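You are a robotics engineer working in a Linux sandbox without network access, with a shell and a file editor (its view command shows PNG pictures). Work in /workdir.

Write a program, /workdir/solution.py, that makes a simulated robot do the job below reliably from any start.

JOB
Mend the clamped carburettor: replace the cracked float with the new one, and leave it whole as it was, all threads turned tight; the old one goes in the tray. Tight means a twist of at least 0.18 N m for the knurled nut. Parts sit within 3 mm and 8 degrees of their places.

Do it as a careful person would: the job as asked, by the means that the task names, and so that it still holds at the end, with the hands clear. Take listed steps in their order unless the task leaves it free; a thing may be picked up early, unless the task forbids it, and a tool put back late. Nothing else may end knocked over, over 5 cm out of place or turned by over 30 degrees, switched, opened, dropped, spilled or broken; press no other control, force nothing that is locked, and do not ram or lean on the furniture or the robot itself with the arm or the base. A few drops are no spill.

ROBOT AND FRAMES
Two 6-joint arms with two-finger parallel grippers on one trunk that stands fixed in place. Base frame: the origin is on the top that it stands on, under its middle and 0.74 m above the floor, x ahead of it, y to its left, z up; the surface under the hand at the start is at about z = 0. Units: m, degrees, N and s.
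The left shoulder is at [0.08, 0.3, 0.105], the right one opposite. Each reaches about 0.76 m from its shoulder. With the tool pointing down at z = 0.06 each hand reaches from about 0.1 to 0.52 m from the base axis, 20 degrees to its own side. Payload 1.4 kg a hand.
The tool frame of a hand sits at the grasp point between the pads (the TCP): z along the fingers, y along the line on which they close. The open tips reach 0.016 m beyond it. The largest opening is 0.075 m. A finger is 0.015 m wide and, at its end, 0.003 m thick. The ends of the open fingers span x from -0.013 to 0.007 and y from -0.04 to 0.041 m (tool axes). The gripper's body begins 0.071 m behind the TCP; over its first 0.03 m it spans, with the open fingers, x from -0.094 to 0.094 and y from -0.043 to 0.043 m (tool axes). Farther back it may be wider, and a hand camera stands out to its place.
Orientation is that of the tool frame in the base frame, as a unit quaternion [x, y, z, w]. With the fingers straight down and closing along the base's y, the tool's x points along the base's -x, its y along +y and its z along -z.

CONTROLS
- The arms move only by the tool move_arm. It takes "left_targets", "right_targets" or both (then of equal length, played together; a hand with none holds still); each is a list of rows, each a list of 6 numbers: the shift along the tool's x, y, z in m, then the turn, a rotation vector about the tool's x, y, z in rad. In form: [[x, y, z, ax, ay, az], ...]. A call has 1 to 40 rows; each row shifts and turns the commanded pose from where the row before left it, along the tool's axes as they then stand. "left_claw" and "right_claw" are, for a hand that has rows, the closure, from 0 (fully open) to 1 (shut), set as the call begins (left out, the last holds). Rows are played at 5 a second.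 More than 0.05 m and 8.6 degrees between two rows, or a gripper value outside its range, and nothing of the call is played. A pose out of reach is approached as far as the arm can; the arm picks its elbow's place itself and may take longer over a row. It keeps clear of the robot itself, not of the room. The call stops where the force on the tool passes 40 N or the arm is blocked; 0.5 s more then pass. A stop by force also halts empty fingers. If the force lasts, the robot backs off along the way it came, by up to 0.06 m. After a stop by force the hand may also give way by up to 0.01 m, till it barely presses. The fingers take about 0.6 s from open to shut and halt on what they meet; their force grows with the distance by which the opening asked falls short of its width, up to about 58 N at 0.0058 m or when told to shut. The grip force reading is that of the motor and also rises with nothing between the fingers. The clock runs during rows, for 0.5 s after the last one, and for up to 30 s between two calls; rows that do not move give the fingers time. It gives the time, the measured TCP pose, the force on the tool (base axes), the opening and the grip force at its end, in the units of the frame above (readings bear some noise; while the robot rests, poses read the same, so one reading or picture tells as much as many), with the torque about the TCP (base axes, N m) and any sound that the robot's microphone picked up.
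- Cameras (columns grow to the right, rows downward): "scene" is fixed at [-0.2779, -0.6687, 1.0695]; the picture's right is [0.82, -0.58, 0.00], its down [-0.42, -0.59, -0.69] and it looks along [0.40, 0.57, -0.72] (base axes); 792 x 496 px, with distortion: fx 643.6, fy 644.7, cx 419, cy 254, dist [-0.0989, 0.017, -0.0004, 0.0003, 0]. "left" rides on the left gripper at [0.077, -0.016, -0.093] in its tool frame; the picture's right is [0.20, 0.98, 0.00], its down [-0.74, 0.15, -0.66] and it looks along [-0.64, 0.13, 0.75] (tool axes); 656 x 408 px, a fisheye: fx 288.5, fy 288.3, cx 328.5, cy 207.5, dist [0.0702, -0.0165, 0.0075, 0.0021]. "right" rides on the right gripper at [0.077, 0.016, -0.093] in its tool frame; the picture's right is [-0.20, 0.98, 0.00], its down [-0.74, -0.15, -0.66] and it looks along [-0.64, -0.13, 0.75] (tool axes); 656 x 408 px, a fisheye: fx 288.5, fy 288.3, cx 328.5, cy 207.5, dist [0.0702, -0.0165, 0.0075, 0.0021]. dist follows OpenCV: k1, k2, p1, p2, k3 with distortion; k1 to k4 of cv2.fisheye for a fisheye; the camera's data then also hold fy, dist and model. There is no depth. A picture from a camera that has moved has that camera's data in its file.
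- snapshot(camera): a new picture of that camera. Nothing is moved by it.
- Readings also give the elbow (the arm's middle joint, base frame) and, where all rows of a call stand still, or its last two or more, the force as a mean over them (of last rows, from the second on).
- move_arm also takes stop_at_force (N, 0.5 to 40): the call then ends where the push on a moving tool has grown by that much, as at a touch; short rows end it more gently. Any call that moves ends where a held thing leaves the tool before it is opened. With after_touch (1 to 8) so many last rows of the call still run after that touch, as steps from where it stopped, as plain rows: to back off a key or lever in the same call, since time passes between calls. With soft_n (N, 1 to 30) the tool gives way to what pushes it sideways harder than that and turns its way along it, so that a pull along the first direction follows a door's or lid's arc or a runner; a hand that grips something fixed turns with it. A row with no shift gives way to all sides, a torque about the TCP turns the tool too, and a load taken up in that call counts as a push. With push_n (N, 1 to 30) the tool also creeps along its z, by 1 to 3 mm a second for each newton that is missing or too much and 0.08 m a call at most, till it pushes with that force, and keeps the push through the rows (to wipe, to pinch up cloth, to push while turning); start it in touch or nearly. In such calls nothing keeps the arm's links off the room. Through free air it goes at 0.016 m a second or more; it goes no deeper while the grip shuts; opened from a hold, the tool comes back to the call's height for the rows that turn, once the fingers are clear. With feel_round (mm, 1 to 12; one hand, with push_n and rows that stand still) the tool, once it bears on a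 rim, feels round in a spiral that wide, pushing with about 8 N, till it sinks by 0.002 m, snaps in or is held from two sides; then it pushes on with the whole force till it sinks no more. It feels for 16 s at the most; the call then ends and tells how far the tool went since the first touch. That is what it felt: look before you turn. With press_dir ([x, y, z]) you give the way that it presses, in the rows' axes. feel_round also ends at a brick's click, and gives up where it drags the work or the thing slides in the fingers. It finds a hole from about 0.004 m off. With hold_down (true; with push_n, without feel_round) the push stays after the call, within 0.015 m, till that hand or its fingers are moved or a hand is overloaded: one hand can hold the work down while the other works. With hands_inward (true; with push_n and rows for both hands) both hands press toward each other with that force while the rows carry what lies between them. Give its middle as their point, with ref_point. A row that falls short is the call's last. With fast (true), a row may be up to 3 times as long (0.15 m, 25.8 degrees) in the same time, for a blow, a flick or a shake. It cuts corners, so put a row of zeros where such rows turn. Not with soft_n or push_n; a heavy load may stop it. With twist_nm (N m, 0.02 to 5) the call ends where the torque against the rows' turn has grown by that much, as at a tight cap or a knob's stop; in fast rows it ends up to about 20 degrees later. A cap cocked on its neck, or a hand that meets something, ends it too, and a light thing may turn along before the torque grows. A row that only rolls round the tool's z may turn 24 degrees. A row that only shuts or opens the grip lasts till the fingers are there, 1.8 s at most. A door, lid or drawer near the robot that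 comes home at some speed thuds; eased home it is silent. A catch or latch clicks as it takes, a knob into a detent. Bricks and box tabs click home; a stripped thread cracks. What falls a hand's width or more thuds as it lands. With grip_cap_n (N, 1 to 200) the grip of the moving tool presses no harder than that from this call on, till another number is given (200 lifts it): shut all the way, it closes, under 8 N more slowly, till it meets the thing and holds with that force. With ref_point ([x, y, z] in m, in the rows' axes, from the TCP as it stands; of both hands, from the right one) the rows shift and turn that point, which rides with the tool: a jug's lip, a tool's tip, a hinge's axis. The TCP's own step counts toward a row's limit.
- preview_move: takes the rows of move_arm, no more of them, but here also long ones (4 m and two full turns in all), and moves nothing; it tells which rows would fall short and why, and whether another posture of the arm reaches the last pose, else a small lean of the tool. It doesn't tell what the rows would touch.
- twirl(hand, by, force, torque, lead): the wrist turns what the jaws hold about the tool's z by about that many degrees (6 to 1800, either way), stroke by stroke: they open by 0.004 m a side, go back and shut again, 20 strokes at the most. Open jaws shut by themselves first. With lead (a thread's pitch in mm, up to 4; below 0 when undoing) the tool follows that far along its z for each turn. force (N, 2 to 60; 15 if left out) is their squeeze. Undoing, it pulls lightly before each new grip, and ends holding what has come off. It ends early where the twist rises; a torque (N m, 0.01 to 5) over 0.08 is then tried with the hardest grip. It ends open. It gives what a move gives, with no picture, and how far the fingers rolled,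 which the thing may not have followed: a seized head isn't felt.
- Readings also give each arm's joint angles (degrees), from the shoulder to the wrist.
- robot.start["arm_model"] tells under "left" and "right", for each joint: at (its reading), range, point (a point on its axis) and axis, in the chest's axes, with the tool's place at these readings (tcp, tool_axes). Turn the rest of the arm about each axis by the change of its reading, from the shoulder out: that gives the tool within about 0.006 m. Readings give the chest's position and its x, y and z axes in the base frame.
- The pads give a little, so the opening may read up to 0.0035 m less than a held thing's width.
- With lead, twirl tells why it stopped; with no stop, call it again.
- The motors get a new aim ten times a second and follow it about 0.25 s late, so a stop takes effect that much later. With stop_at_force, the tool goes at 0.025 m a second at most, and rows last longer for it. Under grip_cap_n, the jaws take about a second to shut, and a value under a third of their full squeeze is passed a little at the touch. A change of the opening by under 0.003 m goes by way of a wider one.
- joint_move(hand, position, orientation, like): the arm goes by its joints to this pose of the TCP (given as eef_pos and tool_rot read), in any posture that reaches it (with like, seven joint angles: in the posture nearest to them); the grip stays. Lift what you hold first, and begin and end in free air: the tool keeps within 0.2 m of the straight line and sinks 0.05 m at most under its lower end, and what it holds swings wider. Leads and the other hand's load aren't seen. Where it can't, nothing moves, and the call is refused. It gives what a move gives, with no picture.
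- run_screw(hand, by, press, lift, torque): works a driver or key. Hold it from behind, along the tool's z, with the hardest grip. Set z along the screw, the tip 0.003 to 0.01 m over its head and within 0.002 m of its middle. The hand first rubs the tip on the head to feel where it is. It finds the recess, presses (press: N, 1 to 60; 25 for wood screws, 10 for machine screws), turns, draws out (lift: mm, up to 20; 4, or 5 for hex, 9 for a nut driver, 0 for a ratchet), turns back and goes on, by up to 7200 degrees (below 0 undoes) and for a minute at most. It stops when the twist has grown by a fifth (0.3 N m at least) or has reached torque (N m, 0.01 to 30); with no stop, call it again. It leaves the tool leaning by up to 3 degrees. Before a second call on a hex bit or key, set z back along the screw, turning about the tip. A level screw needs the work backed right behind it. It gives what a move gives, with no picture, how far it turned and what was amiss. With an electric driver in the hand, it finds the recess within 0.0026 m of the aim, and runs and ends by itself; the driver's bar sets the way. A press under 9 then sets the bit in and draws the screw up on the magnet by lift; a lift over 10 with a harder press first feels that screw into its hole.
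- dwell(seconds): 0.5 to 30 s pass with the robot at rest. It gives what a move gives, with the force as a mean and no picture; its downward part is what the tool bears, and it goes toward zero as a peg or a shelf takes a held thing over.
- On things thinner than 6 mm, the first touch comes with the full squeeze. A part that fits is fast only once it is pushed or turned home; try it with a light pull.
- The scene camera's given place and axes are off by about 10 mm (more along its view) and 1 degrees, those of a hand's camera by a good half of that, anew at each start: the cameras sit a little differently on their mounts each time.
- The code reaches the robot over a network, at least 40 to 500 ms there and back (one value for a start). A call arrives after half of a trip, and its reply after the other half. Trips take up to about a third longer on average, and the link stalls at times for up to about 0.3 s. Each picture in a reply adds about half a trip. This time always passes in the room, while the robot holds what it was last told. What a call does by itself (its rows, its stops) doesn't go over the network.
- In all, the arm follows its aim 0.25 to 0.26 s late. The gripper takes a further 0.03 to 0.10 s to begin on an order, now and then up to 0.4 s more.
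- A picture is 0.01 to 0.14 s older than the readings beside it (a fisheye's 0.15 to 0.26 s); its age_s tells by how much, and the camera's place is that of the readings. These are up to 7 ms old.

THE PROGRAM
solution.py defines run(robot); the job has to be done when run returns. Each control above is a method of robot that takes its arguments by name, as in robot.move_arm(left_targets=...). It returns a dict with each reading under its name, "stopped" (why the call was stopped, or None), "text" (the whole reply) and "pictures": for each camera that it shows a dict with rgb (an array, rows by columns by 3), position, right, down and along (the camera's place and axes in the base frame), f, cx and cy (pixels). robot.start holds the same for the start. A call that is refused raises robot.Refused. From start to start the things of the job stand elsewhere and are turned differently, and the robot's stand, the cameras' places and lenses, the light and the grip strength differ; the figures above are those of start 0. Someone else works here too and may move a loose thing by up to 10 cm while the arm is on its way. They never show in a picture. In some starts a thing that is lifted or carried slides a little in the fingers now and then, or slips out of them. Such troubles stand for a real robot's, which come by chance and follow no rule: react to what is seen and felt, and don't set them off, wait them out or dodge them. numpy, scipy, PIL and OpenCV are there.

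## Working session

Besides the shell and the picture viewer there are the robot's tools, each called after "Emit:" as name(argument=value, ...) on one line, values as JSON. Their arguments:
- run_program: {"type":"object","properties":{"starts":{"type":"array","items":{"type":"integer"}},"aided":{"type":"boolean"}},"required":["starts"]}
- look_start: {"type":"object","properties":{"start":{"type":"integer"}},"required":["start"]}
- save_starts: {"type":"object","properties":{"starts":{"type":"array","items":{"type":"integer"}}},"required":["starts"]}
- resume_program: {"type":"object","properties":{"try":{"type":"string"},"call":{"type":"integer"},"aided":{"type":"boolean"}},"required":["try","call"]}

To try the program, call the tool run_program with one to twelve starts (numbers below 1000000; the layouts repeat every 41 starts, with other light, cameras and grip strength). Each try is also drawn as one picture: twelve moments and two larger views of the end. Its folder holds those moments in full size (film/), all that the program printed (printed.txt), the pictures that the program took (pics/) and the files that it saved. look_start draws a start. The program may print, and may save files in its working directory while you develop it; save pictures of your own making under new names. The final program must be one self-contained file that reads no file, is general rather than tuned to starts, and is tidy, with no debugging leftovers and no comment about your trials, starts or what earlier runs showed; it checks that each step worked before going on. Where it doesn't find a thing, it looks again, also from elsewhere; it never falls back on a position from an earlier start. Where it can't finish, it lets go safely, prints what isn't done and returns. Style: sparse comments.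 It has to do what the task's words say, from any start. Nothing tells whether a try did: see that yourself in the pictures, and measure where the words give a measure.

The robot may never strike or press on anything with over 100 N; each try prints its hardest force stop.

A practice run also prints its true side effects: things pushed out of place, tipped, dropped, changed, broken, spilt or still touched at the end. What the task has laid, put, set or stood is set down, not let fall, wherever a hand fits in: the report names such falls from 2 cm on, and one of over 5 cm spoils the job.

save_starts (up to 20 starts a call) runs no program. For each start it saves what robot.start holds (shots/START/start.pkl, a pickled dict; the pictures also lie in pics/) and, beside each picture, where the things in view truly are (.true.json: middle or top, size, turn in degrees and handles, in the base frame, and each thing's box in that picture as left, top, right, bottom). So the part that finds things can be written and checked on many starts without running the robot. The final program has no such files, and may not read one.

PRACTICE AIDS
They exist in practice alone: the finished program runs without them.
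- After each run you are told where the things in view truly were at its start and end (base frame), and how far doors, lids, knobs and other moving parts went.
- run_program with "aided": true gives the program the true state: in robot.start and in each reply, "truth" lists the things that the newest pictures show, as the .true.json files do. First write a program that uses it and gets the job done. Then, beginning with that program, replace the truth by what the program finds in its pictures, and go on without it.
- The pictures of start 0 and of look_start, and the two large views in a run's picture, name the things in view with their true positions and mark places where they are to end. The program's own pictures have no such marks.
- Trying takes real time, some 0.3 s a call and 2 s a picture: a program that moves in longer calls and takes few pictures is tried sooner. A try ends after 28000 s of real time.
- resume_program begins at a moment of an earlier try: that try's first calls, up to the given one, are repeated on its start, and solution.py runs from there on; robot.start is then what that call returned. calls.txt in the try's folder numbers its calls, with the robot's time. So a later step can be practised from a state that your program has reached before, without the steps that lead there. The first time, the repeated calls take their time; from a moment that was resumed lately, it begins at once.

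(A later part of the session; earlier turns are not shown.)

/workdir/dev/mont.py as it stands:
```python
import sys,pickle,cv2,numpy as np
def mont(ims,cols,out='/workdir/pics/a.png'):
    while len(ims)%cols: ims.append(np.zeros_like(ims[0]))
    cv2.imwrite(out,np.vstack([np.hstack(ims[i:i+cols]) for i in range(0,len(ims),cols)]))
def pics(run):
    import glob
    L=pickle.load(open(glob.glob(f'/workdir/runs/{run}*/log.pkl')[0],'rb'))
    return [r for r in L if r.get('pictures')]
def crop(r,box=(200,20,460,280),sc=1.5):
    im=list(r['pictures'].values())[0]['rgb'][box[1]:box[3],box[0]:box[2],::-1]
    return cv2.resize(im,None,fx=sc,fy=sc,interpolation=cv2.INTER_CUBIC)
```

```bash
cd /workdir; cat src/f_bench.py
```

```text
# ---------------------------------------------------------------- the bench

HIGH = 0.15
# Points on the open gripper and its camera, in the tool frame.
HAND = np.vstack([np.linspace(np.multiply(a, [1, s, 1]), np.multiply(b, [1, s, 1]), 7) for s in (-1, 1) for a, b in (
    ((-7, 41, 16), (-75, 55, -65)), ((7, 41, 16), (8, 62, -70)), ((-94, 0, -71), (-80, 60, -71)),
    ((8, 0, -80), (94, 0, -75)), ((94, 30, -75), (94, 30, -115)), ((-94, 0, -71), (-120, 0, -190)))]) * MM


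class Bench:
    """Where things are known or thought to be, and how to move among them."""

    def __init__(self, robot):
        self.robot = robot
        self.arms = [Arm(robot, side) for side in ('left', 'right')]
        self.parts = self.nut, self.cup, self.old, self.new = make_parts()
        self.mounted = [self.old, self.cup, self.nut]
        self.carb = self.leaflet = self.tray = None
        self.scene_error = np.zeros(2)
        self.sighted = set()
        self.taken = []

    def gap(self, P, ignore=None):
        """Least distance of some points from the things that stand about."""
        drums = [((0, 0), 0.06, 0.12)] + [(arm.chain.base, 0.05, 0.2) for arm in self.arms]
        drums += [(p.place, p.radius, p.height) for p in self.parts if p.place is not None and p is not ignore]
        if self.tray is not None and ignore != 'tray':
            drums.append((self.tray[:2, 3], 0.07, 0.024))
        if self.carb is not None and ignore != 'carburettor':
            drums += [(self.carb[:2, 3], radius, top) for radius, top in ((0.075, 0.012), (0.05, 0.07), (0.028, 0.115))]
        gap = min(np.maximum(np.linalg.norm(P[:, :2] - xy, axis=1) - radius, P[:, 2] - top).min()
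                  for xy, radius, top in drums)
        if self.leaflet is not None:
            x, y, z = apply(inv(self.leaflet), P).T
            gap = min(gap, np.max([np.abs(x) - 0.21, (z - 0.008) / 2 - y * 0.866, -y, y - 0.19, z - 0.265], 0).min())
        return gap

    def stance(self, arm, xy, heights, ignore=None):
        """Cost and heading of the best way for this arm to work at a place; a cost under 4 is good."""
        options = []
        for turn in np.radians([0, 30, -30, 60, -60, 90, -90]):
            yaw = arm.chain.bearing(xy) + turn
            poses = [down(xy, z, yaw) for z in heights]
            gap = min(self.gap(apply(T, HAND), ignore) for T in poses)
            options.append((abs(turn) / 2 + arm.lean(poses[-1]) / DEG + max(0, 0.02 - gap) / 0.006, yaw))
        return min(options)

    def travel(self, arm, goal):
        """Rise, swing round the arm's base over everything but the leaflet, and come down."""
        for other in self.arms:
            if other is not arm and dist(other.tool[:3, 3], self.home(other)[:3, 3]) > 0.03:
                self.swing(other, self.home(other))
        self.swing(arm, goal)

    def swing(self, arm, goal):
        if arm.astray:
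            arm.glide(shifted(arm.tool, UP * max(0, min(0.03, HIGH - arm.tool[2, 3]))), free=False)
            arm.resume()
        chain, start = arm.chain, arm.tool
        ends = np.array([(dist(T[:3, 3], chain.base), chain.bearing(T[:3, 3]),
                          wrap(heading(T) - chain.bearing(T[:3, 3]))) for T in (start, goal)])
        change = np.abs(ends[1] - ends[0]) @ np.diag([1 / 0.03, 1 / (5.5 * DEG), 1 / (7 * DEG)])
        u = np.linspace(0, 1, int(np.ceil(max(change[0], change[1] + change[2]))) + 2)
        paths = []
        for tuck in (0, 0.04, 0.08):
            r, bearing, turn = (ends[0] + np.outer(u, ends[1] - ends[0])).T
            r = np.maximum(r - tuck * np.sin(np.pi * u), np.minimum(r, 0.16))
            path = [down(chain.base + a * np.array([np.cos(b), np.sin(b)]), max(HIGH, goal[2, 3]), b + c)
                    for a, b, c in zip(r, bearing, turn)]
            gap = min(self.gap(apply(T, HAND), 'carburettor') for T in path[1:])
            paths.append((min(gap, 0.02) - tuck / 20, path))
        path = max(paths, key=lambda p: p[0])[1]
        if dist(start[:3, 3], goal[:3, 3]) < 0.02:
            path = [pose(T[:3, :3], np.r_[T[:2, 3], max(start[2, 3], goal[2, 3])]) for T in path]
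        arm.follow(line(start, path[0], 0.02) + path[1:] + line(path[-1], goal, 0.02))

    def home(self, arm):
        out = np.sign(arm.chain.base[1]) * 40 * DEG
        return down(arm.chain.base + 0.16 * np.array([np.cos(out), np.sin(out)]), HIGH, out)

    def overview(self, picture):
        """Note the leaflet, the tray and the carburettor's likely places in a picture of the scene camera."""
        view = View(picture)
        view.T[:2, 3] -= self.scene_error
        (score, T), = sweep([view], LEAFLET_PATTERN, grid((0.33, 0.15), (0.13, 0.3), 0.01),
                            np.arange(-126, -53, 4) * DEG, 1)
        dbg('leaflet', score, T[:2, 3], heading(T) / DEG)
        if score > 0.3:
            self.leaflet = T
            view.cover(view.hidden, inv(view.T) @ T, LEAFLET, 0)
        plates = sweep([view], PLATE_PATTERN, grid(*BENCH, 0.008), np.arange(0, 180, 15) * DEG)
        (score, T), = sweep([view], TRAY_PATTERN, grid(*BENCH, 0.012), np.arange(0, 180, 20) * DEG, 1)
        dbg('tray', score, T[:2, 3], 'plates', [(round(s, 2), T[:2, 3]) for s, T in plates])
        if score > 0.4:
            self.tray = T
        return view, [T for score, T in plates if score > 0.4]

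    def fresh_overview(self):
        for arm in self.arms:
            if dist(arm.tool[:3, 3], self.home(arm)[:3, 3]) > 0.03:
                self.swing(arm, self.home(arm))
        return self.overview(self.robot.snapshot(camera='scene')['pictures']['scene'])

    def cover_fixtures(self, view, carb=True):
        if self.leaflet is not None:
            view.cover(view.hidden, inv(view.T) @ self.leaflet @ pose(None, [0, 0.015, 0]), LEAFLET, 0)
        if carb and self.carb is not None:
            for solid in (box(116, 96, 0, 8), lathe((30, 0), (30, 66), (26, 100), (13, 115))):
                view.cover(view.hidden, inv(view.T) @ self.carb, solid, 0)
        return view

    def vantage(self, arm, xy, back=0.03):
        """A pose from which the hand's camera has a good view round a place."""
        bearing = arm.chain.bearing(xy)
        reach = np.clip(dist(xy, arm.chain.base) - back, 0.15, 0.32)
        for r in np.arange(reach, 0.149, -0.02):
            T = down(arm.chain.base + r * np.array([np.cos(bearing), np.sin(bearing)]), HIGH, bearing)
            if self.gap(apply(T, HAND), 'carburettor') > 0.02:
                break
        return T

    def nearest(self, xy):
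        return min(self.arms, key=lambda arm: dist(xy, arm.chain.base))

    def lookouts(self, hints):
        """Hands and poses to look from: at the hinted places first, then all over the bench."""
        for xy in hints:
            yield self.nearest(xy), self.vantage(self.nearest(xy), xy)
        for radius in (0.16, 0.27):
            for arm in self.arms:
                for bearing in np.radians([-20, 25, 70]) * -np.sign(arm.chain.base[1]):
                    yield arm, self.vantage(arm, arm.chain.base + radius * np.array([np.cos(bearing), np.sin(bearing)]), 0)

    def fit_carb(self, view, guess, search=12):
        fit = Fit(view, carburettor_model(self.mounted), inv(view.T) @ guess, [0.01] * 3 + [3 * DEG] * 3, search)
        dbg('carb fit', len(self.mounted), round(fit.support, 2), np.array(fit.shares), fit.count)
        return fit if fit.support > 0.5 and fit.count > 80 else None

    def seek_carb(self, view, centre, half):
        for score, T in sweep([view], PLATE_PATTERN, grid(centre, half, 0.006), np.arange(0, 180, 7.5) * DEG, 2):
            dbg('plate', score, T[:2, 3], heading(T) / DEG)
            for guess in (T, T @ upright((0, 0), 0, np.pi / 2)) if score > 0.35 else ():
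                fit = self.fit_carb(view, guess, 20)
                fit = fit and self.fit_carb(view, view.T @ fit.T, 0)
                if fit and fit.shares[-1] > 0.6:
                    return fit

    def find_carb(self):
        self.overview(self.robot.start['pictures']['scene'])
        scene, hints = self.fresh_overview()
        for arm, T in self.lookouts([T[:2, 3] for T in hints]):
            self.travel(arm, T)
            fit = self.seek_carb(self.cover_fixtures(arm.look()), T[:2, 3], 0.16)
            if fit:
                break
        else:
            raise GiveUp('the carburettor is nowhere to be seen')
        seen = fit.view.T @ fit.T
        offsets = lambda x: arm.offsets_for(upright(x[:2], 0, x[2]) @ inv(fit.T) @ inv(arm.camera))
        x = least_squares(offsets, [*seen[:2, 3], heading(seen)], diff_step=1e-3, max_nfev=8).x
        self.carb, arm.offsets = upright(x[:2], 0, x[2]), offsets(x)
        self.sighted.add(arm.side)
        dbg('carb', x[:2], x[2] / DEG, arm.offsets / DEG)
        (score, T), = sweep([scene], PLATE_PATTERN, grid(x[:2], 0.07, 0.004), [x[2]], 1)
        if score > 0.6:
            self.scene_error = T[:2, 3] - x[:2]
            scene.T[:2, 3] -= self.scene_error
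            for thing in (self.leaflet, self.tray):
                if thing is not None:
                    thing[:2, 3] -= self.scene_error
        (score, T), = sweep([self.cover_fixtures(scene)], self.new.pattern, grid(*BENCH, 0.003), count=1)
        dbg('scene error', self.scene_error, 'new float', score, T[:2, 3])
        if score > 0.45:
            self.new.place = T[:2, 3]

    def sight(self, arm):
        """Look at the carburettor, and correct the arm's offsets by it."""
        view = arm.look()
        if arm.load:
            self.check_grip(arm, view)
        fit = self.fit_carb(view, self.carb) if arm.side in self.sighted else None
        fit = fit or self.seek_carb(view, self.carb[:2, 3], 0.04)
        if not fit:
            raise Setback('the carburettor does not look as it should')
        T = min((fit.T @ upright((0, 0), 0, turn) for turn in (0, np.pi)),
                key=lambda T: abs(wrap(heading(view.T @ T) - heading(self.carb))))
        before = arm.tool
        arm.offsets = arm.offsets_for(self.carb @ inv(T) @ inv(arm.camera))
        self.sighted.add(arm.side)
        view.T = arm.tool @ arm.camera
        dbg('sight', arm.side, 'moved', (arm.tool - before)[:3, 3] * 1000, 'offsets', arm.offsets / DEG)
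        return view

    def check_grip(self, arm, view):
        """Measure how the load sits in the fingers, and mask it in the view."""
        part = arm.load
        fit = Fit(view, part.model, inv(arm.camera) @ arm.grip, [4 * MM, 0.5 * MM, 4 * MM, 0.3 * DEG, DEG, 1e-4], 9)
        grip = arm.camera @ fit.T
        dbg('grip', part.name, np.array(fit.shares), grip[:3, 3] * 1000, difference(arm.grip, grip) * 1000)
        if fit.support > 0.35:
            arm.grip = grip
        view.cover(view.hidden, inv(arm.camera) @ arm.grip, part.solid, 3)

    def spot_part(self, view, part, centre, half):
        """True pose of a part that stands on the bench near a place, or None."""
        for score, T in sweep([view], part.pattern, grid(centre, half, 0.002)):
            if score < 0.4:
                break
            fit = Fit(view, part.model, inv(view.T) @ T, [0.02, 0.02, 0.004, 0.7 * DEG, 0.7 * DEG, 1e-4], 4)
            found = view.T @ fit.T
            dbg('spot', part.name, round(score, 2), np.array(fit.shares), fit.count, found[:3, 3] * 1000)
            if fit.support > 0.45 and abs(found[2, 3]) < 0.015:
                return found

    def seek(self, part):
        """Find a part again that is not where it was."""
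        hints, part.place = [] if part.place is None else [part.place], None
        scene = self.cover_fixtures(self.fresh_overview()[0])
        hints += [T[:2, 3] for score, T in sweep([scene], part.pattern, grid(*BENCH, 0.003), count=2) if score > 0.5]
        for arm, T in self.lookouts(hints):
            self.travel(arm, T)
            found = self.spot_part(self.cover_fixtures(arm.look()), part, T[:2, 3], 0.18)
            if found is not None:
                part.place = found[:2, 3]
                return
        raise GiveUp(f'the {part.name} is nowhere to be seen')

    def free_spot(self, part, arms):
        """A clear place on the bench, near the carburettor, that all these arms can work at."""
        spots = grid((0.2, 0), (0.1, 0.36), 0.02)
        reach = np.array([np.linalg.norm(spots - arm.chain.base, axis=1) for arm in arms])
        room = np.array([self.gap(np.array([[*xy, 0.0]]), part) for xy in spots]) - part.radius
        cost = np.linalg.norm(spots - self.carb[:2, 3], axis=1) / 0.1 + np.maximum(0.06 - room, 0) / 0.01
        cost += (np.maximum(reach - 0.34, 0) + np.maximum(0.17 - reach, 0)).sum(0) / 0.03
        cost += np.maximum(spots[:, 0] - 0.26, 0) / 0.04
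        for xy in self.taken:
            cost += 10 * (np.linalg.norm(spots - xy, axis=1) < 0.05)
        total = lambda i: cost[i] + sum(self.stance(arm, spots[i], (part.hold, 0.06), part)[0] for arm in arms)
        return spots[min(cost.argsort()[:8], key=total)]
```

```bash
cd /workdir; cat src/g_job.py; cat dev/harness.py dev/build.sh dev/core.py dev/st.py
```

```text
# ---------------------------------------------------------------- the job

SQUEEZE = 20
STROKE = 190 * DEG
PITCH = 0.001


class Job(Bench):

    def holding(self, arm, xy, z, yaw):
        """Tool pose that puts the load's underside at a place."""
        return upright(xy, z, yaw) @ inv(arm.grip)

    def carb_stance(self, arm):
        return self.stance(arm, self.carb[:2, 3], (0.09, 0.138), 'carburettor')

    def carb_arms(self):
        """The arms that can work on the carburettor, the better one first."""
        ranked = sorted(self.arms, key=lambda a: self.carb_stance(a)[0] + 3 * dist(self.carb[:3, 3], a.chain.base))
        return ranked[:1] + [arm for arm in ranked[1:] if self.carb_stance(arm)[0] < 1.5]

    def table_arms(self, xy, part):
        costs = [(self.stance(arm, xy, (0.02, 0.055), part)[0], dist(xy, arm.chain.base), arm) for arm in self.arms]
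        costs.sort(key=lambda c: c[0] + 10 * c[1])
        return [costs[0][2]] + [arm for cost, _, arm in costs[1:] if cost < 2]

    def grasp(self, arm, part, where, yaw):
        """Come down over a part that stands at a true pose, and close on it."""
        goal = down(where[:2, 3], where[2, 3] + part.hold, yaw)
        above = shifted(goal, UP * (part.height - part.hold + TIP + 4 * MM))
        arm.follow(line(arm.tool, above, 0.012) + line(above, goal, 6 * MM), opening=2 * part.radius + 0.028)
        dbg('grasp', part.name, 'miss', (arm.tool - goal)[:3, 3] * 1000)
        if arm.tool[2, 3] - goal[2, 3] > 7 * MM or not arm.shut(part, SQUEEZE):
            arm.release(part)
            arm.glide(shifted(above, UP * 0.015), 0.012, free=False)
            raise Setback(f'the fingers missed the {part.name}')
        grip = inv(arm.tool) @ upright(where[:2, 3], where[2, 3], yaw)
        grip[:3, :3] = rot([0, rotvec(grip[:3, :3] @ np.diag([-1.0, 1, -1]))[1], 0]) @ np.diag([-1.0, 1, -1])
        grip[1, 3] = 0
        arm.load, arm.grip = part, grip

    def take_off(self, arm, part):
        xy, yaw = self.carb[:2, 3], self.carb_stance(arm)[1]
        self.travel(arm, down(xy, 0.145, yaw))
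        self.sight(arm)
        self.grasp(arm, part, upright(xy, part.seat), yaw)
        self.mounted.pop()
        arm.glide(self.holding(arm, xy, STUD_TOP + 0.012, yaw), 5 * MM)
        self.sight(arm)

    def pick(self, arm, part):
        if arm.side not in self.sighted:
            self.travel(arm, self.vantage(arm, self.carb[:2, 3]))
            self.sight(arm)
        self.travel(arm, self.vantage(arm, part.place, 0))
        found = self.spot_part(self.cover_fixtures(arm.look()), part, part.place, 0.13)
        if found is None:
            self.seek(part)
            raise Setback(f'the {part.name} was not where it had been')
        part.place = found[:2, 3]
        if arm not in self.table_arms(part.place, part):
            raise Setback(f'the {part.name} is out of this hand\'s reach')
        yaw = self.stance(arm, part.place, (0.02, 0.055), part)[1]
        self.travel(arm, down(part.place, part.height + TIP + 0.025, yaw))
        found = self.spot_part(arm.look(), part, part.place, 0.02)
        if found is None:
            raise Setback(f'the {part.name} has been moved')
        self.grasp(arm, part, found, yaw)
        part.place = None

    def lower(self, arm, xy, floor, yaw):
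        """Lower the load till it stands; False if something holds it up well above the floor."""
        poses = line(arm.tool, self.holding(arm, xy, floor + 0.012, yaw), 0.015)
        for depth in (-5 * MM, -13 * MM, -21 * MM):
            goal = self.holding(arm, xy, floor + depth, yaw)
            arm.follow(poses + line(poses[-1] if poses else arm.tool, goal, 3 * MM), free=False)
            height, poses = arm.carried[2, 3] - floor, []
            dbg('lower', depth, 'height', height * 1000, arm.force)
            if height - depth > 4 * MM:
                break
        arm.relax()
        return height < 9 * MM

    def park(self, arm, arms):
        """Set the load down on the bench, where these arms can reach it."""
        part = arm.load
        xy = self.free_spot(part, arms)
        yaw = self.stance(arm, xy, (part.hold, 0.06), part)[1]
        dbg('park', part.name, xy, yaw / DEG)
        self.travel(arm, down(xy, HIGH, yaw))
        self.check_grip(arm, arm.look())
        if not self.lower(arm, xy, 0, yaw):
            self.taken.append(xy)
            raise Setback(f'something lies where the {part.name} was to stand')
        part.place = arm.carried[:2, 3]
        arm.release(part)

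    def obtain(self, part, arms):
        """Get a part into the hand of one of these arms, passing it over the bench if need be."""
        while True:
            arm = next((arm for arm in self.arms if arm.load is part), None)
            if arm in arms:
                return arm
            if arm:
                self.park(arm, [arm, arms[0]])
                continue
            if part.place is None and part not in self.mounted:
                self.seek(part)
            able = self.carb_arms() if part in self.mounted else self.table_arms(part.place, part)
            arm = next((arm for arm in able if arm in arms), able[0])
            (self.take_off if part in self.mounted else self.pick)(arm, part)

    def arc(self, start, end, z0, z1, step=7.5 * DEG):
        n = int(np.ceil(abs(end - start) / step)) or 1
        return [down(self.carb[:2, 3], z0 + (z1 - z0) * k / n, start + (end - start) * k / n) for k in range(1, n + 1)]

    def regrip(self, arm, yaw, bottom):
        """Let go of the nut, turn the hand back to a heading, and close on the nut again."""
        nut, z = self.nut, bottom + self.nut.hold
        now = yaw + wrap(heading(arm.tool) - arm.chain.bearing(self.carb[:3, 3])) - wrap(yaw - arm.chain.bearing(self.carb[:3, 3]))
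        arm.load = None
        back = self.arc(now, yaw, z + 5 * MM, z + 5 * MM, 8 * DEG)
        arm.follow([arm.tool] + back + line(back[-1], down(self.carb[:2, 3], z, yaw), 2.5 * MM), opening=0.044)
        if not arm.shut(nut, SQUEEZE):
            arm.release(nut)
            raise Setback('the fingers missed the nut')

    def unscrew(self):
        nut, arm, xy = self.nut, self.carb_arms()[0], self.carb[:2, 3]
        if nut in self.mounted:
            first, last = arm.chain.bearing(xy) + np.array([-0.5, 0.5]) * STROKE
            self.travel(arm, down(xy, 0.145, first))
            self.sight(arm)
            arm.glide(down(xy, nut.seat + nut.hold + 0.006, first), opening=0.044)
            bottom = nut.seat
            for stroke in range(24):
                self.regrip(arm, first, bottom)
                z = arm.tool[2, 3]
                turn = self.arc(first, last, z, z + PITCH / 2)
                arm.follow(turn + line(turn[-1], shifted(turn[-1], UP * 0.012), 4 * MM), free=False)
                dbg('stroke', stroke, 'z', z * 1000, 'rise', (arm.tool[2, 3] - z) * 1000, arm.force, arm.torque, (arm.tool[:2, 3] - xy) * 1000)
                if arm.tool[2, 3] - z > 6 * MM:
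                    break
                bottom = min(bottom + PITCH * STROKE / (2 * np.pi), STUD_TOP)
            else:
                raise GiveUp('the nut does not come off')
            self.mounted.pop()
            arm.load, arm.grip = nut, pose(np.diag([-1.0, 1, -1]), UP * (z - bottom))
            arm.glide(down(xy, 0.145, last))
            self.sight(arm)
        self.park(self.obtain(nut, [arm]), [arm])

    def lift_cup(self):
        arms = self.carb_arms()[:1]
        self.park(self.obtain(self.cup, arms), arms)

    def find_tray(self, arm):
        view = arm.look()
        if arm.load:
            self.check_grip(arm, view)
        for score, T in sweep([view], TRAY_PATTERN, grid(self.tray[:2, 3], 0.14, 0.008), np.arange(0, 180, 12) * DEG, 2):
            fit = Fit(view, tray_model, inv(view.T) @ T, [0.02, 0.02, 0.005, DEG, DEG, 10 * DEG], 15, (8, 6, 4, 3, 2))
            found = view.T @ fit.T
            dbg('tray', score, fit.support, fit.count, found[:3, 3] * 1000)
            if score > 0.35 and fit.support > 0.3:
                self.tray = upright(found[:2, 3], 0, heading(found))
                return True
        return False

    def scrap(self):
        if self.tray is None:
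            self.fresh_overview()
        arm = self.obtain(self.old, self.table_arms(self.tray[:2, 3], 'tray'))
        self.travel(arm, self.vantage(arm, self.tray[:2, 3], -0.02))
        if not self.find_tray(arm):
            raise Setback('the tray was not where it had been')
        xy = self.tray[:2, 3]
        yaw = self.stance(arm, xy, (0.025, 0.06), 'tray')[1]
        self.travel(arm, down(xy, 0.09, yaw))
        if not self.find_tray(arm) or dist(xy, self.tray[:3, 3]) > 0.02:
            raise Setback('the tray has been moved')
        if not self.lower(arm, self.tray[:2, 3], TRAY_FLOOR, yaw):
            raise Setback('the float does not go into the tray')
        arm.release(self.old)
        arm.glide(down(xy, 0.1, yaw), 0.015)
        arm.look()

    def align(self, arm, xy, z, yaw):
        """Bring the load over a point from a little higher up, till it is there within a hair."""
        aim = np.array(xy)
        for attempt in range(4):
            high = self.holding(arm, aim, z + 8 * MM, yaw)
            arm.follow(line(arm.tool, high, 4 * MM) + line(high, self.holding(arm, aim, z, yaw), 2.7 * MM))
            miss = arm.carried[:2, 3] - xy
            dbg('align', miss * 1000, (arm.carried[2, 3] - z) * 1000)
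            if np.linalg.norm(miss) < 0.7 * MM:
                break
            aim -= 0.7 * miss
        return aim

    def put_on(self, part, entry):
        arm = self.obtain(part, self.carb_arms())
        xy, yaw = self.carb[:2, 3], self.carb_stance(arm)[1]
        self.travel(arm, self.holding(arm, xy, STUD_TOP + 0.014, yaw))
        self.sight(arm)
        if entry < STUD_TOP - 0.01:
            arm.glide(self.holding(arm, xy, entry + 0.018, yaw))
            self.sight(arm)
        for attempt in range(5):
            aim = self.align(arm, xy, entry + 4 * MM, yaw)
            arm.glide(self.holding(arm, aim, entry - 9 * MM, yaw), 2.5 * MM, free=False)
            dbg('entry', (arm.carried[:3, 3] - [*xy, 0]) * 1000, arm.force)
            if arm.carried[2, 3] < entry - 4 * MM:
                break
            self.sight(arm)
        else:
            raise Setback(f'the {part.name} does not go over the stud')
        arm.glide(self.holding(arm, xy, part.seat - 6 * MM, yaw), 4 * MM, free=False)
        dbg('seat', (arm.carried[:3, 3] - [*xy, 0]) * 1000, arm.force)
        arm.relax()
        arm.release(part)
        self.mounted.append(part)
        arm.glide(down(xy, 0.145, yaw), 0.012)
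        self.sight(arm)

    def fit_float(self):
        self.put_on(self.new, STUD_TOP)

    def fit_cup(self):
        self.put_on(self.cup, STUD_TOP - 0.0325)

    def fetch_nut(self):
        self.obtain(self.nut, self.carb_arms()[:1])


STEPS = [('find the carburettor', Job.find_carb), ('unscrew the nut', Job.unscrew), ('lift off the cup', Job.lift_cup),
         ('put the cracked float in the tray', Job.scrap), ('fit the new float', Job.fit_float),
         ('fit the cup', Job.fit_cup), ('fetch the nut', Job.fetch_nut)]


def attempt(job, step):
    for _ in range(8):
        try:
            return step(job)
        except Setback as setback:
            print(f'Trying again: {setback}.')
    raise GiveUp('too many tries went wrong')


def run(robot):
    job = Job(robot)
    for done, (_, step) in enumerate(STEPS):
        try:
            attempt(job, step)
        except (GiveUp, robot.Refused) as reason:
            print(f'Stopped: {reason}. Not done: ' + '; '.join(name for name, _ in STEPS[done:]) + '.')
            return
    print('Done.')
"""Development wrapper: logging, checkpoints."""
import sys, pickle, glob, os, time, traceback
sys.path.insert(0,'/workdir/dev')
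import numpy as np
np.set_printoptions(precision=2,suppress=True,linewidth=170)
import built as B
KNOWN=('time_s','left_','right_','chest','stopped','text','pictures','truth')
class Proxy:
    def __init__(s,robot,n=0):
        s.robot,s.start,s.Refused,s.n,s.t,s.truth,s.log=robot,robot.start,robot.Refused,n,robot.start.get('time_s',0),robot.start.get('truth'),[]
    def __getattr__(s,name):
        f=getattr(s.robot,name)
        def call(**kw):
            r=f(**kw); s.n+=1; s.t=r.get('time_s',s.t)
            if r.get('pictures'):
                s.picture=list(r['pictures'].values())[0]; s.truth=r.get('truth')
                if kw.get('camera')=='scene': s.log.append(dict(kind='scene',n=s.n,picture=s.picture,truth=s.truth))
            odd={k:v for k,v in r.items() if not k.startswith(KNOWN)}
            if odd or r.get('stopped'): B.dbg('REPLY',name,r.get('stopped'),odd)
            return r
        return call
def setup(proxy,state):
    def dbg(*a): print('[%d %.0f]'%(proxy.n,proxy.t),*[round(float(x),3) if isinstance(x,(float,np.floating)) else x for x in a])
    def dbg_view(arm,view):
        job=state['job']; fr=sys._getframe(2)
        proxy.log.append(dict(kind='hand',n=proxy.n,caller=fr.f_code.co_name,caller2=fr.f_back.f_code.co_name,picture=proxy.picture,truth=proxy.truth,side=arm.side,tool=arm.tool,camera=arm.camera,width=arm.width,q=arm.q,offsets=arm.offsets,
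            load=arm.load and arm.load.name,grip=arm.grip,carb=job.carb,leaflet=job.leaflet,mounted=[p.name for p in job.mounted],part=getattr(fr.f_locals.get('part'),'name',None),places={p.name:p.place for p in job.parts}))
        if proxy.truth: dbg('  truth',' '.join('%s%s%s'%(t['name'].split()[0][:5],np.round(np.array(t['centre'][:2]+t['foot_top_z'][:1])*1000).astype(int).tolist(),'T%d'%t['tilt'] if t['tilt']>1 else '') for t in proxy.truth if t['name'] in ('knurled nut','float cup','cracked float','new float','tray')))
    B.dbg,B.dbg_view=dbg,dbg_view
def save(job,proxy,k):
    job.robot=None
    for a in job.arms: a.robot=None
    pickle.dump((job,proxy.n,k),open(f'ck{k}.pkl','wb'))
    job.robot=proxy
    for a in job.arms: a.robot=proxy
    print('== checkpoint',k,'call',proxy.n,'t',proxy.t)
def run(robot,ck=None,extra=None,stop=99):
    state={}; proxy=Proxy(robot); setup(proxy,state); t0=time.time()
    try:
        if ck:
            job,proxy.n,first=pickle.load(open(glob.glob(f'/workdir/runs/{ck[0]}*/ck{ck[1]}.pkl')[0],'rb')); job.robot=proxy
            for a in job.arms: a.robot=proxy
            for p,f in zip(job.parts,B.make_parts()): f.place=p.place; p.__dict__.update(f.__dict__)
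        else: job,first=B.Job(proxy),0
        state['job']=job
        for k in range(first,min(stop,len(B.STEPS))):
            print('=====',B.STEPS[k][0]); B.attempt(job,B.STEPS[k][1]); save(job,proxy,k+1)
        if extra: extra(job,proxy)
        print('FINISHED')
    except (B.GiveUp,B.Setback) as e: print('GAVE UP',e)
    except Exception: print(traceback.format_exc())
    finally:
        for e in proxy.log: e['picture']=dict(e['picture'],rgb=B.cv2.imencode('.png',np.ascontiguousarray(e['picture']['rgb']))[1])
        pickle.dump(proxy.log,open('log.pkl','wb')); print('real',time.time()-t0,'robot',proxy.t)
#!/bin/bash
# build.sh 'args of harness.run' : development solution.py
cd /workdir; cat src/[a-z]_*.py > dev/built.py
printf 'import sys\nsys.path.insert(0, "/workdir/dev")\nimport harness\n%s\ndef run(robot):\n    harness.run(robot%s)\n' "$2" "$1" > solution.py
python -c "import ast;ast.parse(open('dev/built.py').read())"
import glob as _g
for _f in sorted(_g.glob('/workdir/src/[a-z]_*.py')): exec(compile(open(_f).read(),_f,'exec'))
import pickle, json
np.set_printoptions(precision=2,suppress=True,linewidth=170)
def dbg(*a): print(*a)
def read(r,h): return pose(Rotation.from_quat(r[h+'_tool_rot']).as_matrix(),r[h+'_eef_pos'])
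def draw(v,items,sc=2,gamma=.8):
    im=cv2.resize((255*(v.rgb[:,:,::-1]/255.)**gamma).astype(np.uint8),None,fx=sc,fy=sc,interpolation=cv2.INTER_CUBIC)
    for uv,col in items:
        for u in uv: cv2.circle(im,tuple(np.round((u+.5)*sc-.5).astype(int)),1,col,-1)
    return im
def fitpts(f): return np.vstack([f.view.pixels(f.T,e[0]) for e in f.visible()])
def around(im,uv,sc,half):
    c=((uv.min(0)+uv.max(0))/2*sc).astype(int); im=cv2.copyMakeBorder(im,half,half,half,half,0)
    c=np.clip(c,0,[im.shape[1]-2*half,im.shape[0]-2*half])
    return im[c[1]:c[1]+2*half,c[0]:c[0]+2*half].copy()
from mont import mont, pics, crop
def dbg_view(*a): pass
def load(run):
    out=[]
    for f in sorted(_g.glob(f'/workdir/runs/{run}*/log.pkl')):
        for e in pickle.load(open(f,'rb')):
            if 'picture' in e: e['run']=f.split('/')[-2]; out.append(e)
    return out
def view_of(e):
    v=View(dict(e['picture'],rgb=cv2.imdecode(e['picture']['rgb'],1)))
    if e['kind']=='hand': v.T=e['tool']@e['camera']; cover_fingers(v,inv(e['camera']),e['width'])
    return v
from core import *
def truth(s):
    d={}
    for c in ('scene','left','right'):
        for t in json.load(open(f'/workdir/shots/{s}/pics/000_{c}.true.json'))['things']: d[t['name']]=t
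    return d
def tray(s):
    for k in (s,s+41,s-41):
        if 0<=k<60:
            d=truth(k)
            if 'scrap' in d: return d['scrap']['top'],d['scrap']['yaw']
            if 'tray' in d: return d['tray']['centre'],d['tray']['yaw']
    return [np.nan]*3,0
def start(s): return pickle.load(open(f'/workdir/shots/{s}/start.pkl','rb'))
if __name__=='__main__':
  mins={}
  for s in range(41):
    d=truth(s)
    c=np.array(d['clamped carburettor']['centre']); 
    f=np.array(d['new float']['centre']) if 'new float' in d else np.full(3,np.nan)
    t=np.array(tray(s)[0]); L=d.get('carburettor leaflet',dict(centre=[np.nan]*3,yaw=0))
    TL=upright(L['centre'],0,L['yaw']*DEG)
    lf=apply(inv(TL),f); lc=apply(inv(TL),c)
    bl,br=(.06,.3),(.06,-.3)
    print(s,'carb',c[:2],'dL %.2f dR %.2f'%(dist(c,bl),dist(c,br)),'float',f[:2],'dL %.2f dR %.2f'%(dist(f,bl),dist(f,br)),'tray',t[:2],'dL %.2f dR %.2f'%(dist(t,bl),dist(t,br)),'c-t %.2f f-t %.2f'%(dist(c,t),dist(f,t)),'leaf f',(lf[:2]+[0,.0965]),'c',(lc[:2]+[0,.0965]))
    for n,t in d.items():
        p=t.get('centre',t.get('top')); mins.setdefault(n,[]).append(p)
  for n,v in mins.items(): v=np.array(v); print(n,len(v),v.min(0),v.max(0))
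```

```bash
cd /workdir; ls runs; ls runs/012_start0 runs/012_start0/pics | head -80; cat runs/012_start0/printed.txt | cut -c1-220 | grep -v "REPLY" | tail -120
```

```text
002_start1
005_start0
006_start0
007_start0
008_start0
009_start0
010_start0
011_start0
012_start0
runs/012_start0:
calls.txt
ck1.pkl
ck2.pkl
ck3.pkl
ck4.pkl
ck5.pkl
ck6.pkl
ck7.pkl
film
film.png
log.pkl
pics
printed.txt
solution.py

runs/012_start0/pics:
000_left.json
000_left.png
000_right.json
000_right.png
000_scene.json
000_scene.png
004_scene.json
004_scene.png
007_left.json
007_left.png
010_left.json
010_left.png
081_left.json
081_left.png
086_left.json
086_left.png
093_left.json
093_left.png
097_left.json
097_left.png
099_left.json
099_left.png
107_right.json
107_right.png
114_right.json
114_right.png
121_right.json
121_right.png
125_right.json
125_right.png
127_right.json
127_right.png
130_right.json
130_right.png
136_right.json
136_right.png
139_left.json
139_left.png
142_left.json
142_left.png
146_left.json
146_left.png
157_left.json
157_left.png
159_left.json
159_left.png
161_left.json
161_left.png
166_left.json
166_left.png
168_left.json
168_left.png
176_left.json
176_left.png
179_left.json
179_left.png
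181_left.json
181_left.png
[46 240] shut nut 0.025
[47 247] stroke 12 z 123.232 rise 4.337 [ 0.5 -0.6 -0.3] [ 0.   -0.05 -0.04] [-4.15 -0.43]
[49 258] shut nut 0.026
[50 264] stroke 13 z 123.123 rise -3.356 [-0.8  1.2 -1. ] [0.12 0.07 0.03] [12.02  7.09]
[52 274] shut nut 0.025
[53 281] stroke 14 z 126.613 rise 8.016 [ 0.1 -0.6 -0.8] [-0.05 -0.01 -0.02] [-2.  -2.1]
[55 283]   truth new[234, 359, 0] float[172, 30, 66] knurl[175, 26, 122] tray[216, -150, 0]
[55 283] grip nut [1.] [ 0.29 -0.04 23.08] [-0.29 -0.04 -2.47 -0.06  4.69 -0.  ]
[55 283] carb fit 2 0.93 [0.67 0.88 0.99] 307
[55 283] sight left moved [ 4.78 -1.06  1.64] offsets [-0.31 -0.19  1.    0.58 -1.6  -0.65]
[55 283] park nut [0.24 0.16] -37.86
[59 292]   truth new[234, 359, 0] float[172, 30, 66] knurl[242, 159, 131]T2 tray[216, -150, 0]
[59 292] grip nut [0.96] [ 0.6  -0.1  22.43] [-0.32 -0.06  0.66 -0.09 -2.68 -0.  ]
[60 296] lower -0.005 height -1.889 [ 0.  -0.9  3.7]
[61 298] lower -0.013 height -2.894 [ 0.6 -1.6  9.5]
== checkpoint 2 call 63 t 300.6
===== lift off the cup
[65 305]   truth new[234, 359, 0] float[172, 30, 66] knurl[245, 158, 0] tray[216, -150, 0]
[65 305] carb fit 2 0.95 [0.97 0.89 1.  ] 352
[65 305] sight left moved [-2.56  0.5   0.28] offsets [ 0.18  0.08  0.7   1.22 -1.37 -0.09]
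[66 308] grasp cup miss [-1.32  0.88  2.3 ]
[67 312] shut cup 0.051
[69 315]   truth new[234, 359, 0] float[172, 29, 115] knurl[245, 158, 0] crack[172, 30, 66] tray[216, -150, 0]
[69 315] grip cup [0.76 0.9 ] [-2.77  0.03 27.72] [ 1.82  0.03 -1.41 -2.29 -0.42 -0.  ]
[69 315] carb fit 1 1.0 [0.   1.   0.99] 239
[69 315] sight left moved [ 0.81  0.12 -1.36] offsets [ 0.08 -0.28  1.4   0.49 -1.29 -0.22]
[69 315] park cup [0.24 0.26] -12.522
[71 320]   truth new[234, 359, 0] float[252, 260, 131] knurl[245, 158, 0] crack[172, 30, 66] tray[216, -150, 0]
[71 320] grip cup [0.84 0.88] [-4.5   0.55 29.01] [  1.73   0.52  -1.29   2.73 -15.1    0.  ]
[72 325] lower -0.005 height -3.798 [-0.4 -0.4  0. ]
[73 327] lower -0.013 height -7.243 [ 2.3 -0.8  5.9]
== checkpoint 3 call 75 t 329.3
===== put the cracked float in the tray
[78 340]   truth new[234, 359, 0] float[247, 261, 0] knurl[245, 158, 0] crack[172, 30, 66] tray[216, -150, 0]
[78 340] plate 0.845 [0.17 0.06] 90.0
[78 340] carb fit 1 0.97 [0.83 0.97 0.99] 294
[78 340] carb fit 1 0.97 [0.83 0.97 0.99] 294
[78 340] sight right moved [ -1.7  -10.81  -1.05] offsets [-0.61  1.13 -0.66  3.36  0.34  3.8 ]
[79 344] grasp cracked float miss [-1.64 -1.63 -4.39]
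[80 347] shut cracked float 0.053
Trying again: the fingers missed the cracked float.
[84 353]   truth new[234, 359, 0] float[247, 261, 0] knurl[245, 158, 0] crack[172, 30, 66] tray[216, -150, 0]
[84 353] carb fit 1 0.98 [0.88 1.   0.99] 308
[84 353] sight right moved [ 1.81 -1.33 -0.07] offsets [-0.85  1.08 -0.55  3.43  0.58  3.82]
[85 356] grasp cracked float miss [-0.09 -1.14 -4.12]
[86 359] shut cracked float 0.052
Trying again: the fingers missed the cracked float.
[90 365]   truth new[234, 359, 0] float[247, 261, 0] knurl[245, 158, 0] crack[172, 30, 66] tray[216, -150, 0]
[90 365] carb fit 1 0.96 [0.79 1.   0.99] 301
[90 365] sight right moved [ 0.06 -0.13 -0.13] offsets [-0.83  0.89 -0.26  3.2   0.67  3.83]
[91 368] grasp cracked float miss [-0.82 -0.07 -2.73]
[92 371] shut cracked float 0.04
[94 375]   truth new[234, 359, 0] float[247, 261, 0] knurl[245, 158, 0] crack[172, 30, 118] tray[216, -150, 0]
[94 375] grip cracked float [0.99 0.36] [-3.53 -0.49 21.92] [  2.98  -0.49  -3.66   4.04 -15.88  -0.  ]
[94 375] carb fit 0 0.99 [0.92 1.   0.99] 295
[94 375] sight right moved [ 0.36 -0.34  0.2 ] offsets [-0.89  1.01 -0.45  3.42  0.65  3.71]
[96 379]   truth new[234, 359, 0] float[247, 261, 0] knurl[245, 158, 0] crack[276, -156, 130] tray[216, -150, 0]
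[96 379] grip cracked float [0.95 0.44] [-3.51 -0.47 21.9 ] [-0.02  0.02  0.02  3.37 -0.12  0.  ]
[96 379] tray 0.659 0.831 136 [ 208.5  -151.91   -2.31]
[98 382]   truth new[234, 359, 0] float[247, 261, 0] knurl[245, 158, 0] crack[217, -152, 70] tray[216, -150, 0]
[98 382] grip cracked float [0.93 0.48] [-3.39 -0.54 21.77] [-0.12 -0.06  0.13  2.1   1.92  0.  ]
[98 382] tray 0.708 0.853 184 [ 208.43 -150.51   -2.4 ]
[99 386] lower -0.005 height -3.538 [1.1 0.4 2.8]
[100 388] lower -0.013 height -4.042 [0.6 1.3 9.4]
[104 393]   truth new[234, 359, 0] float[247, 261, 0] knurl[245, 158, 0] crack[214, -150, 4] tray[216, -150, 0]
== checkpoint 4 call 104 t 393.3
===== fit the new float
[107 402]   truth new[234, 359, 0] float[247, 261, 0] knurl[245, 158, 0] crack[214, -150, 4] tray[216, -150, 0]
[107 402] spot new float 0.94 [0.81 0.93] 127 [223.86 357.74  -8.93]
[109 406]   truth new[234, 359, 0] float[247, 261, 0] knurl[245, 158, 0] crack[214, -150, 4] tray[216, -150, 0]
[109 406] spot new float 1.0 [0.86 0.39] 183 [224.65 357.11  -6.59]
[110 409] grasp new float miss [ 0.22 -0.37  1.29]
[111 412] shut new float 0.039
[113 419]   truth new[166, 30, 127] float[247, 261, 0] knurl[245, 158, 0] crack[214, -150, 4] tray[216, -150, 0]
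[113 419] grip new float [0.89 0.41] [-0.4   0.2  21.82] [ 0.33  0.2   0.46 -0.77  3.54 -0.  ]
[113 419] carb fit 0 0.99 [0.88 1.   1.  ] 286
[113 419] sight left moved [-1.6   0.13  0.91] offsets [ 0.3  -0.39  1.33  0.69 -1.36 -0.02]
[114 422] align [-0.68 -1.86] 3.738
[115 424] align [-1.83  1.22] -0.484
[116 427] align [ 0.46 -1.63] 1.322
[117 429] align [-0.69  1.35] -0.985
[118 431] entry [ 1.12 -1.33 97.93] [-0.9  0.6  0.1]
[119 435] seat [-0.76 -1.8  63.35] [0.4 0.5 1. ]
[123 439]   truth new[173, 31, 66] float[247, 261, 0] knurl[245, 158, 0] crack[214, -150, 4] tray[216, -150, 0]
[123 439] carb fit 1 0.98 [0.93 1.   0.99] 303
[123 439] sight left moved [ 1.52 -0.25 -0.39] offsets [ 0.07 -0.21  1.19  0.66 -1.29  0.03]
== checkpoint 5 call 123 t 439.2
===== fit the cup
[125 444]   truth new[173, 31, 66] float[247, 261, 0] knurl[245, 158, 0] crack[214, -150, 4] tray[216, -150, 0]
[125 444] spot cup 1.0 [0.98 1.  ] 143 [238.03 261.81  -4.95]
[127 447]   truth new[173, 31, 66] float[247, 261, 0] knurl[245, 158, 0] crack[214, -150, 4] tray[216, -150, 0]
[127 447] spot cup 1.0 [0.99 1.  ] 196 [239.14 260.6   -5.42]
[128 451] grasp cup miss [-0.99 -0.4  -0.33]
[129 454] shut cup 0.051
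[131 459]   truth new[173, 31, 66] float[170, 30, 123] knurl[245, 158, 0] crack[214, -150, 4] tray[216, -150, 0]
[131 459] grip cup [0.83 1.  ] [-0.75  0.21 23.52] [-0.12  0.21  0.25  1.29  5.8   0.  ]
[131 459] carb fit 1 1.0 [0. 1. 1.] 236
[131 459] sight left moved [-0.91  0.42  0.14] offsets [ 0.24 -0.37  1.36  0.65 -1.25 -0.05]
[133 462]   truth new[173, 31, 66] float[170, 30, 94] knurl[245, 158, 0] crack[214, -150, 4] tray[216, -150, 0]
[133 462] grip cup [0.76 0.96] [-0.74  0.13 23.49] [-0.01 -0.07  0.02 -0.16 -0.03 -0.  ]
[133 462] carb fit 1 1.0 [0. 1. 1.] 253
[133 462] sight left moved [ 0.28 -0.03 -0.28] offsets [ 0.18 -0.17  1.21  0.79 -1.31 -0.19]
[134 465] align [-1.4  -0.98] -2.417
[135 468] align [-0.38 -0.19] -1.026
[136 470] entry [-0.38 -1.5  65.03] [ 0.5  1.1 -0.7]
[137 472] seat [-0.81 -2.11 63.64] [0.5 0.  3.3]
[141 476]   truth new[172, 31, 66] float[172, 30, 66] knurl[245, 158, 0] crack[214, -150, 4] tray[216, -150, 0]
[141 476] carb fit 2 0.96 [0.88 0.94 1.  ] 355
[141 476] sight left moved [ 1.11 -0.39  0.18] offsets [-0.08 -0.12  1.08  0.73 -1.47 -0.17]
== checkpoint 6 call 141 t 476.3
===== fetch the nut
[143 480]   truth new[172, 31, 66] float[172, 30, 66] knurl[245, 158, 0] crack[214, -150, 4] tray[216, -150, 0]
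[143 480] spot nut 0.89 [0.64] 53 [239.33 158.41  -4.17]
[145 484]   truth new[172, 31, 66] float[172, 30, 66] knurl[245, 158, 0] crack[214, -150, 4] tray[216, -150, 0]
[145 484] spot nut 0.91 [0.94] 83 [237.01 158.12  -1.88]
[146 487] grasp nut miss [-1.2  -2.19  0.92]
[147 490] shut nut 0.025
== checkpoint 7 call 147 t 490.3
FINISHED
real 667.3717391490936 robot 490.3
```

View /workdir/start0/pics/000_scene.png

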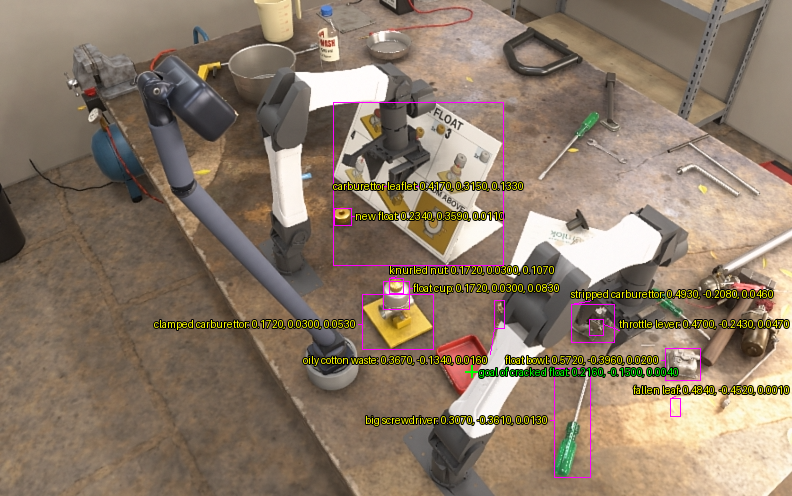

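```bash
cd /workdir; ls pics; ls runs/012_start0/pics | tail -40; cat runs/012_start0/calls.txt | tail -12 | cut -c1-200; python -c "
import cv2
im=cv2.imread('start0/pics/000_left.png'); cv2.imwrite('pics/leaf.png',cv2.resize(im,None,fx=2,fy=2,interpolation=cv2.INTER_CUBIC))"
```

```text
a.png
b.png
m0.png
m1.png
m2.png
097_left.json
097_left.png
099_left.json
099_left.png
107_right.json
107_right.png
114_right.json
114_right.png
121_right.json
121_right.png
125_right.json
125_right.png
127_right.json
127_right.png
130_right.json
130_right.png
136_right.json
136_right.png
139_left.json
139_left.png
142_left.json
142_left.png
146_left.json
146_left.png
157_left.json
157_left.png
159_left.json
159_left.png
161_left.json
161_left.png
166_left.json
166_left.png
168_left.json
168_left.png
176_left.json
176_left.png
179_left.json
179_left.png
181_left.json
181_left.png
136 470.0 s move_arm
137 471.7 s move_arm
138 472.7 s move_arm
139 474.0 s move_arm
140 476.3 s move_arm
141 476.6 s snapshot
142 479.9 s move_arm
143 480.3 s snapshot
144 483.5 s move_arm
145 483.8 s snapshot
146 486.8 s move_arm
147 490.3 s move_arm
```

View /workdir/runs/012_start0/film.png

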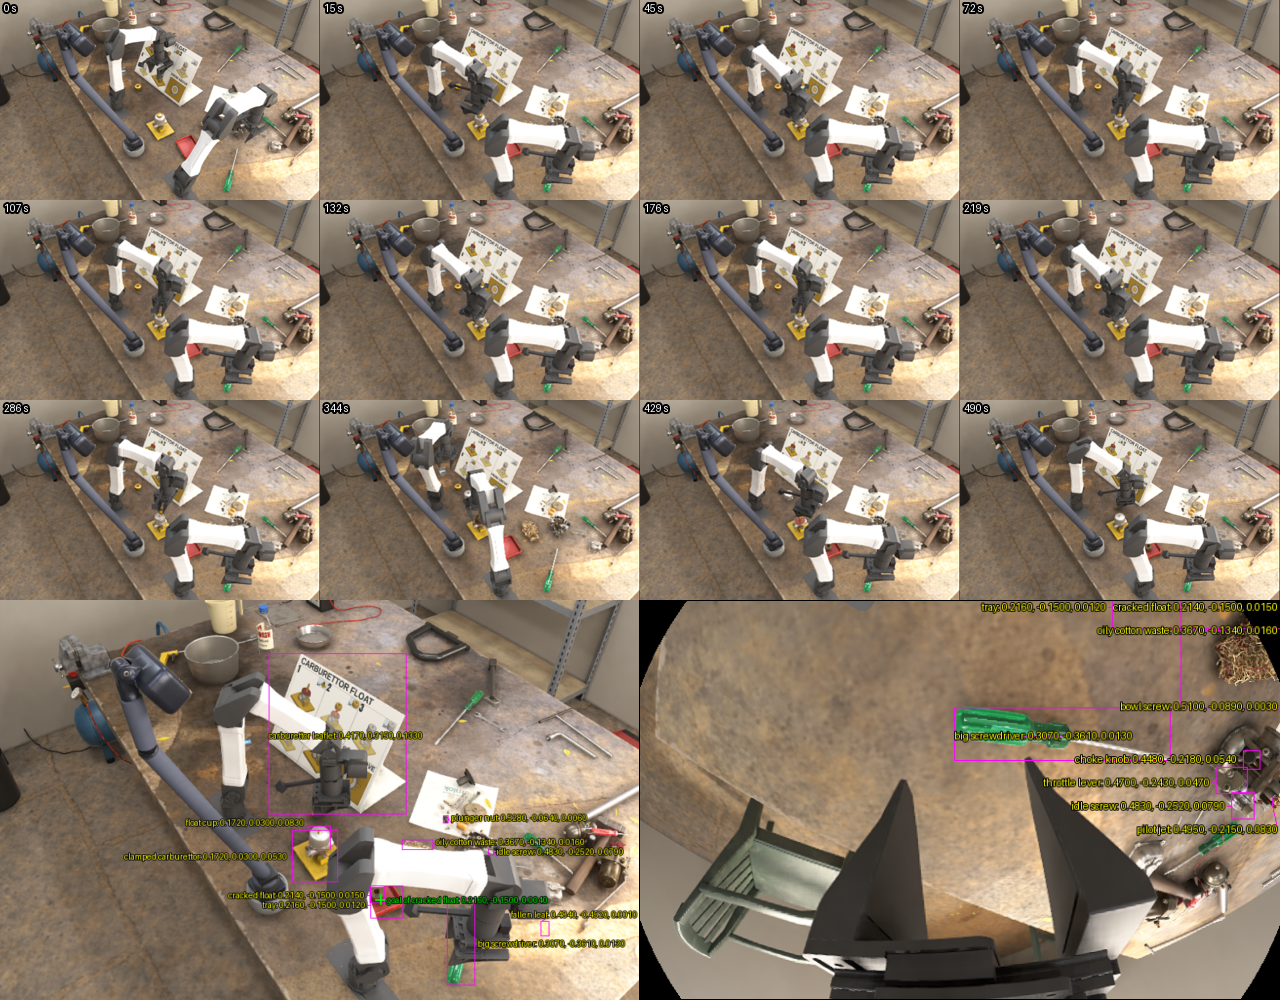

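```bash
cd /workdir; python -c "
import cv2,numpy as np
a=cv2.imread('runs/012_start0/pics/004_scene.png')[90:280,320:520]
b=cv2.imread('start0/pics/000_left.png')
a=cv2.resize(a,None,fx=4,fy=4,interpolation=cv2.INTER_CUBIC)
cv2.imwrite('pics/leaf.png',a)"
```

```text
(no output)
```

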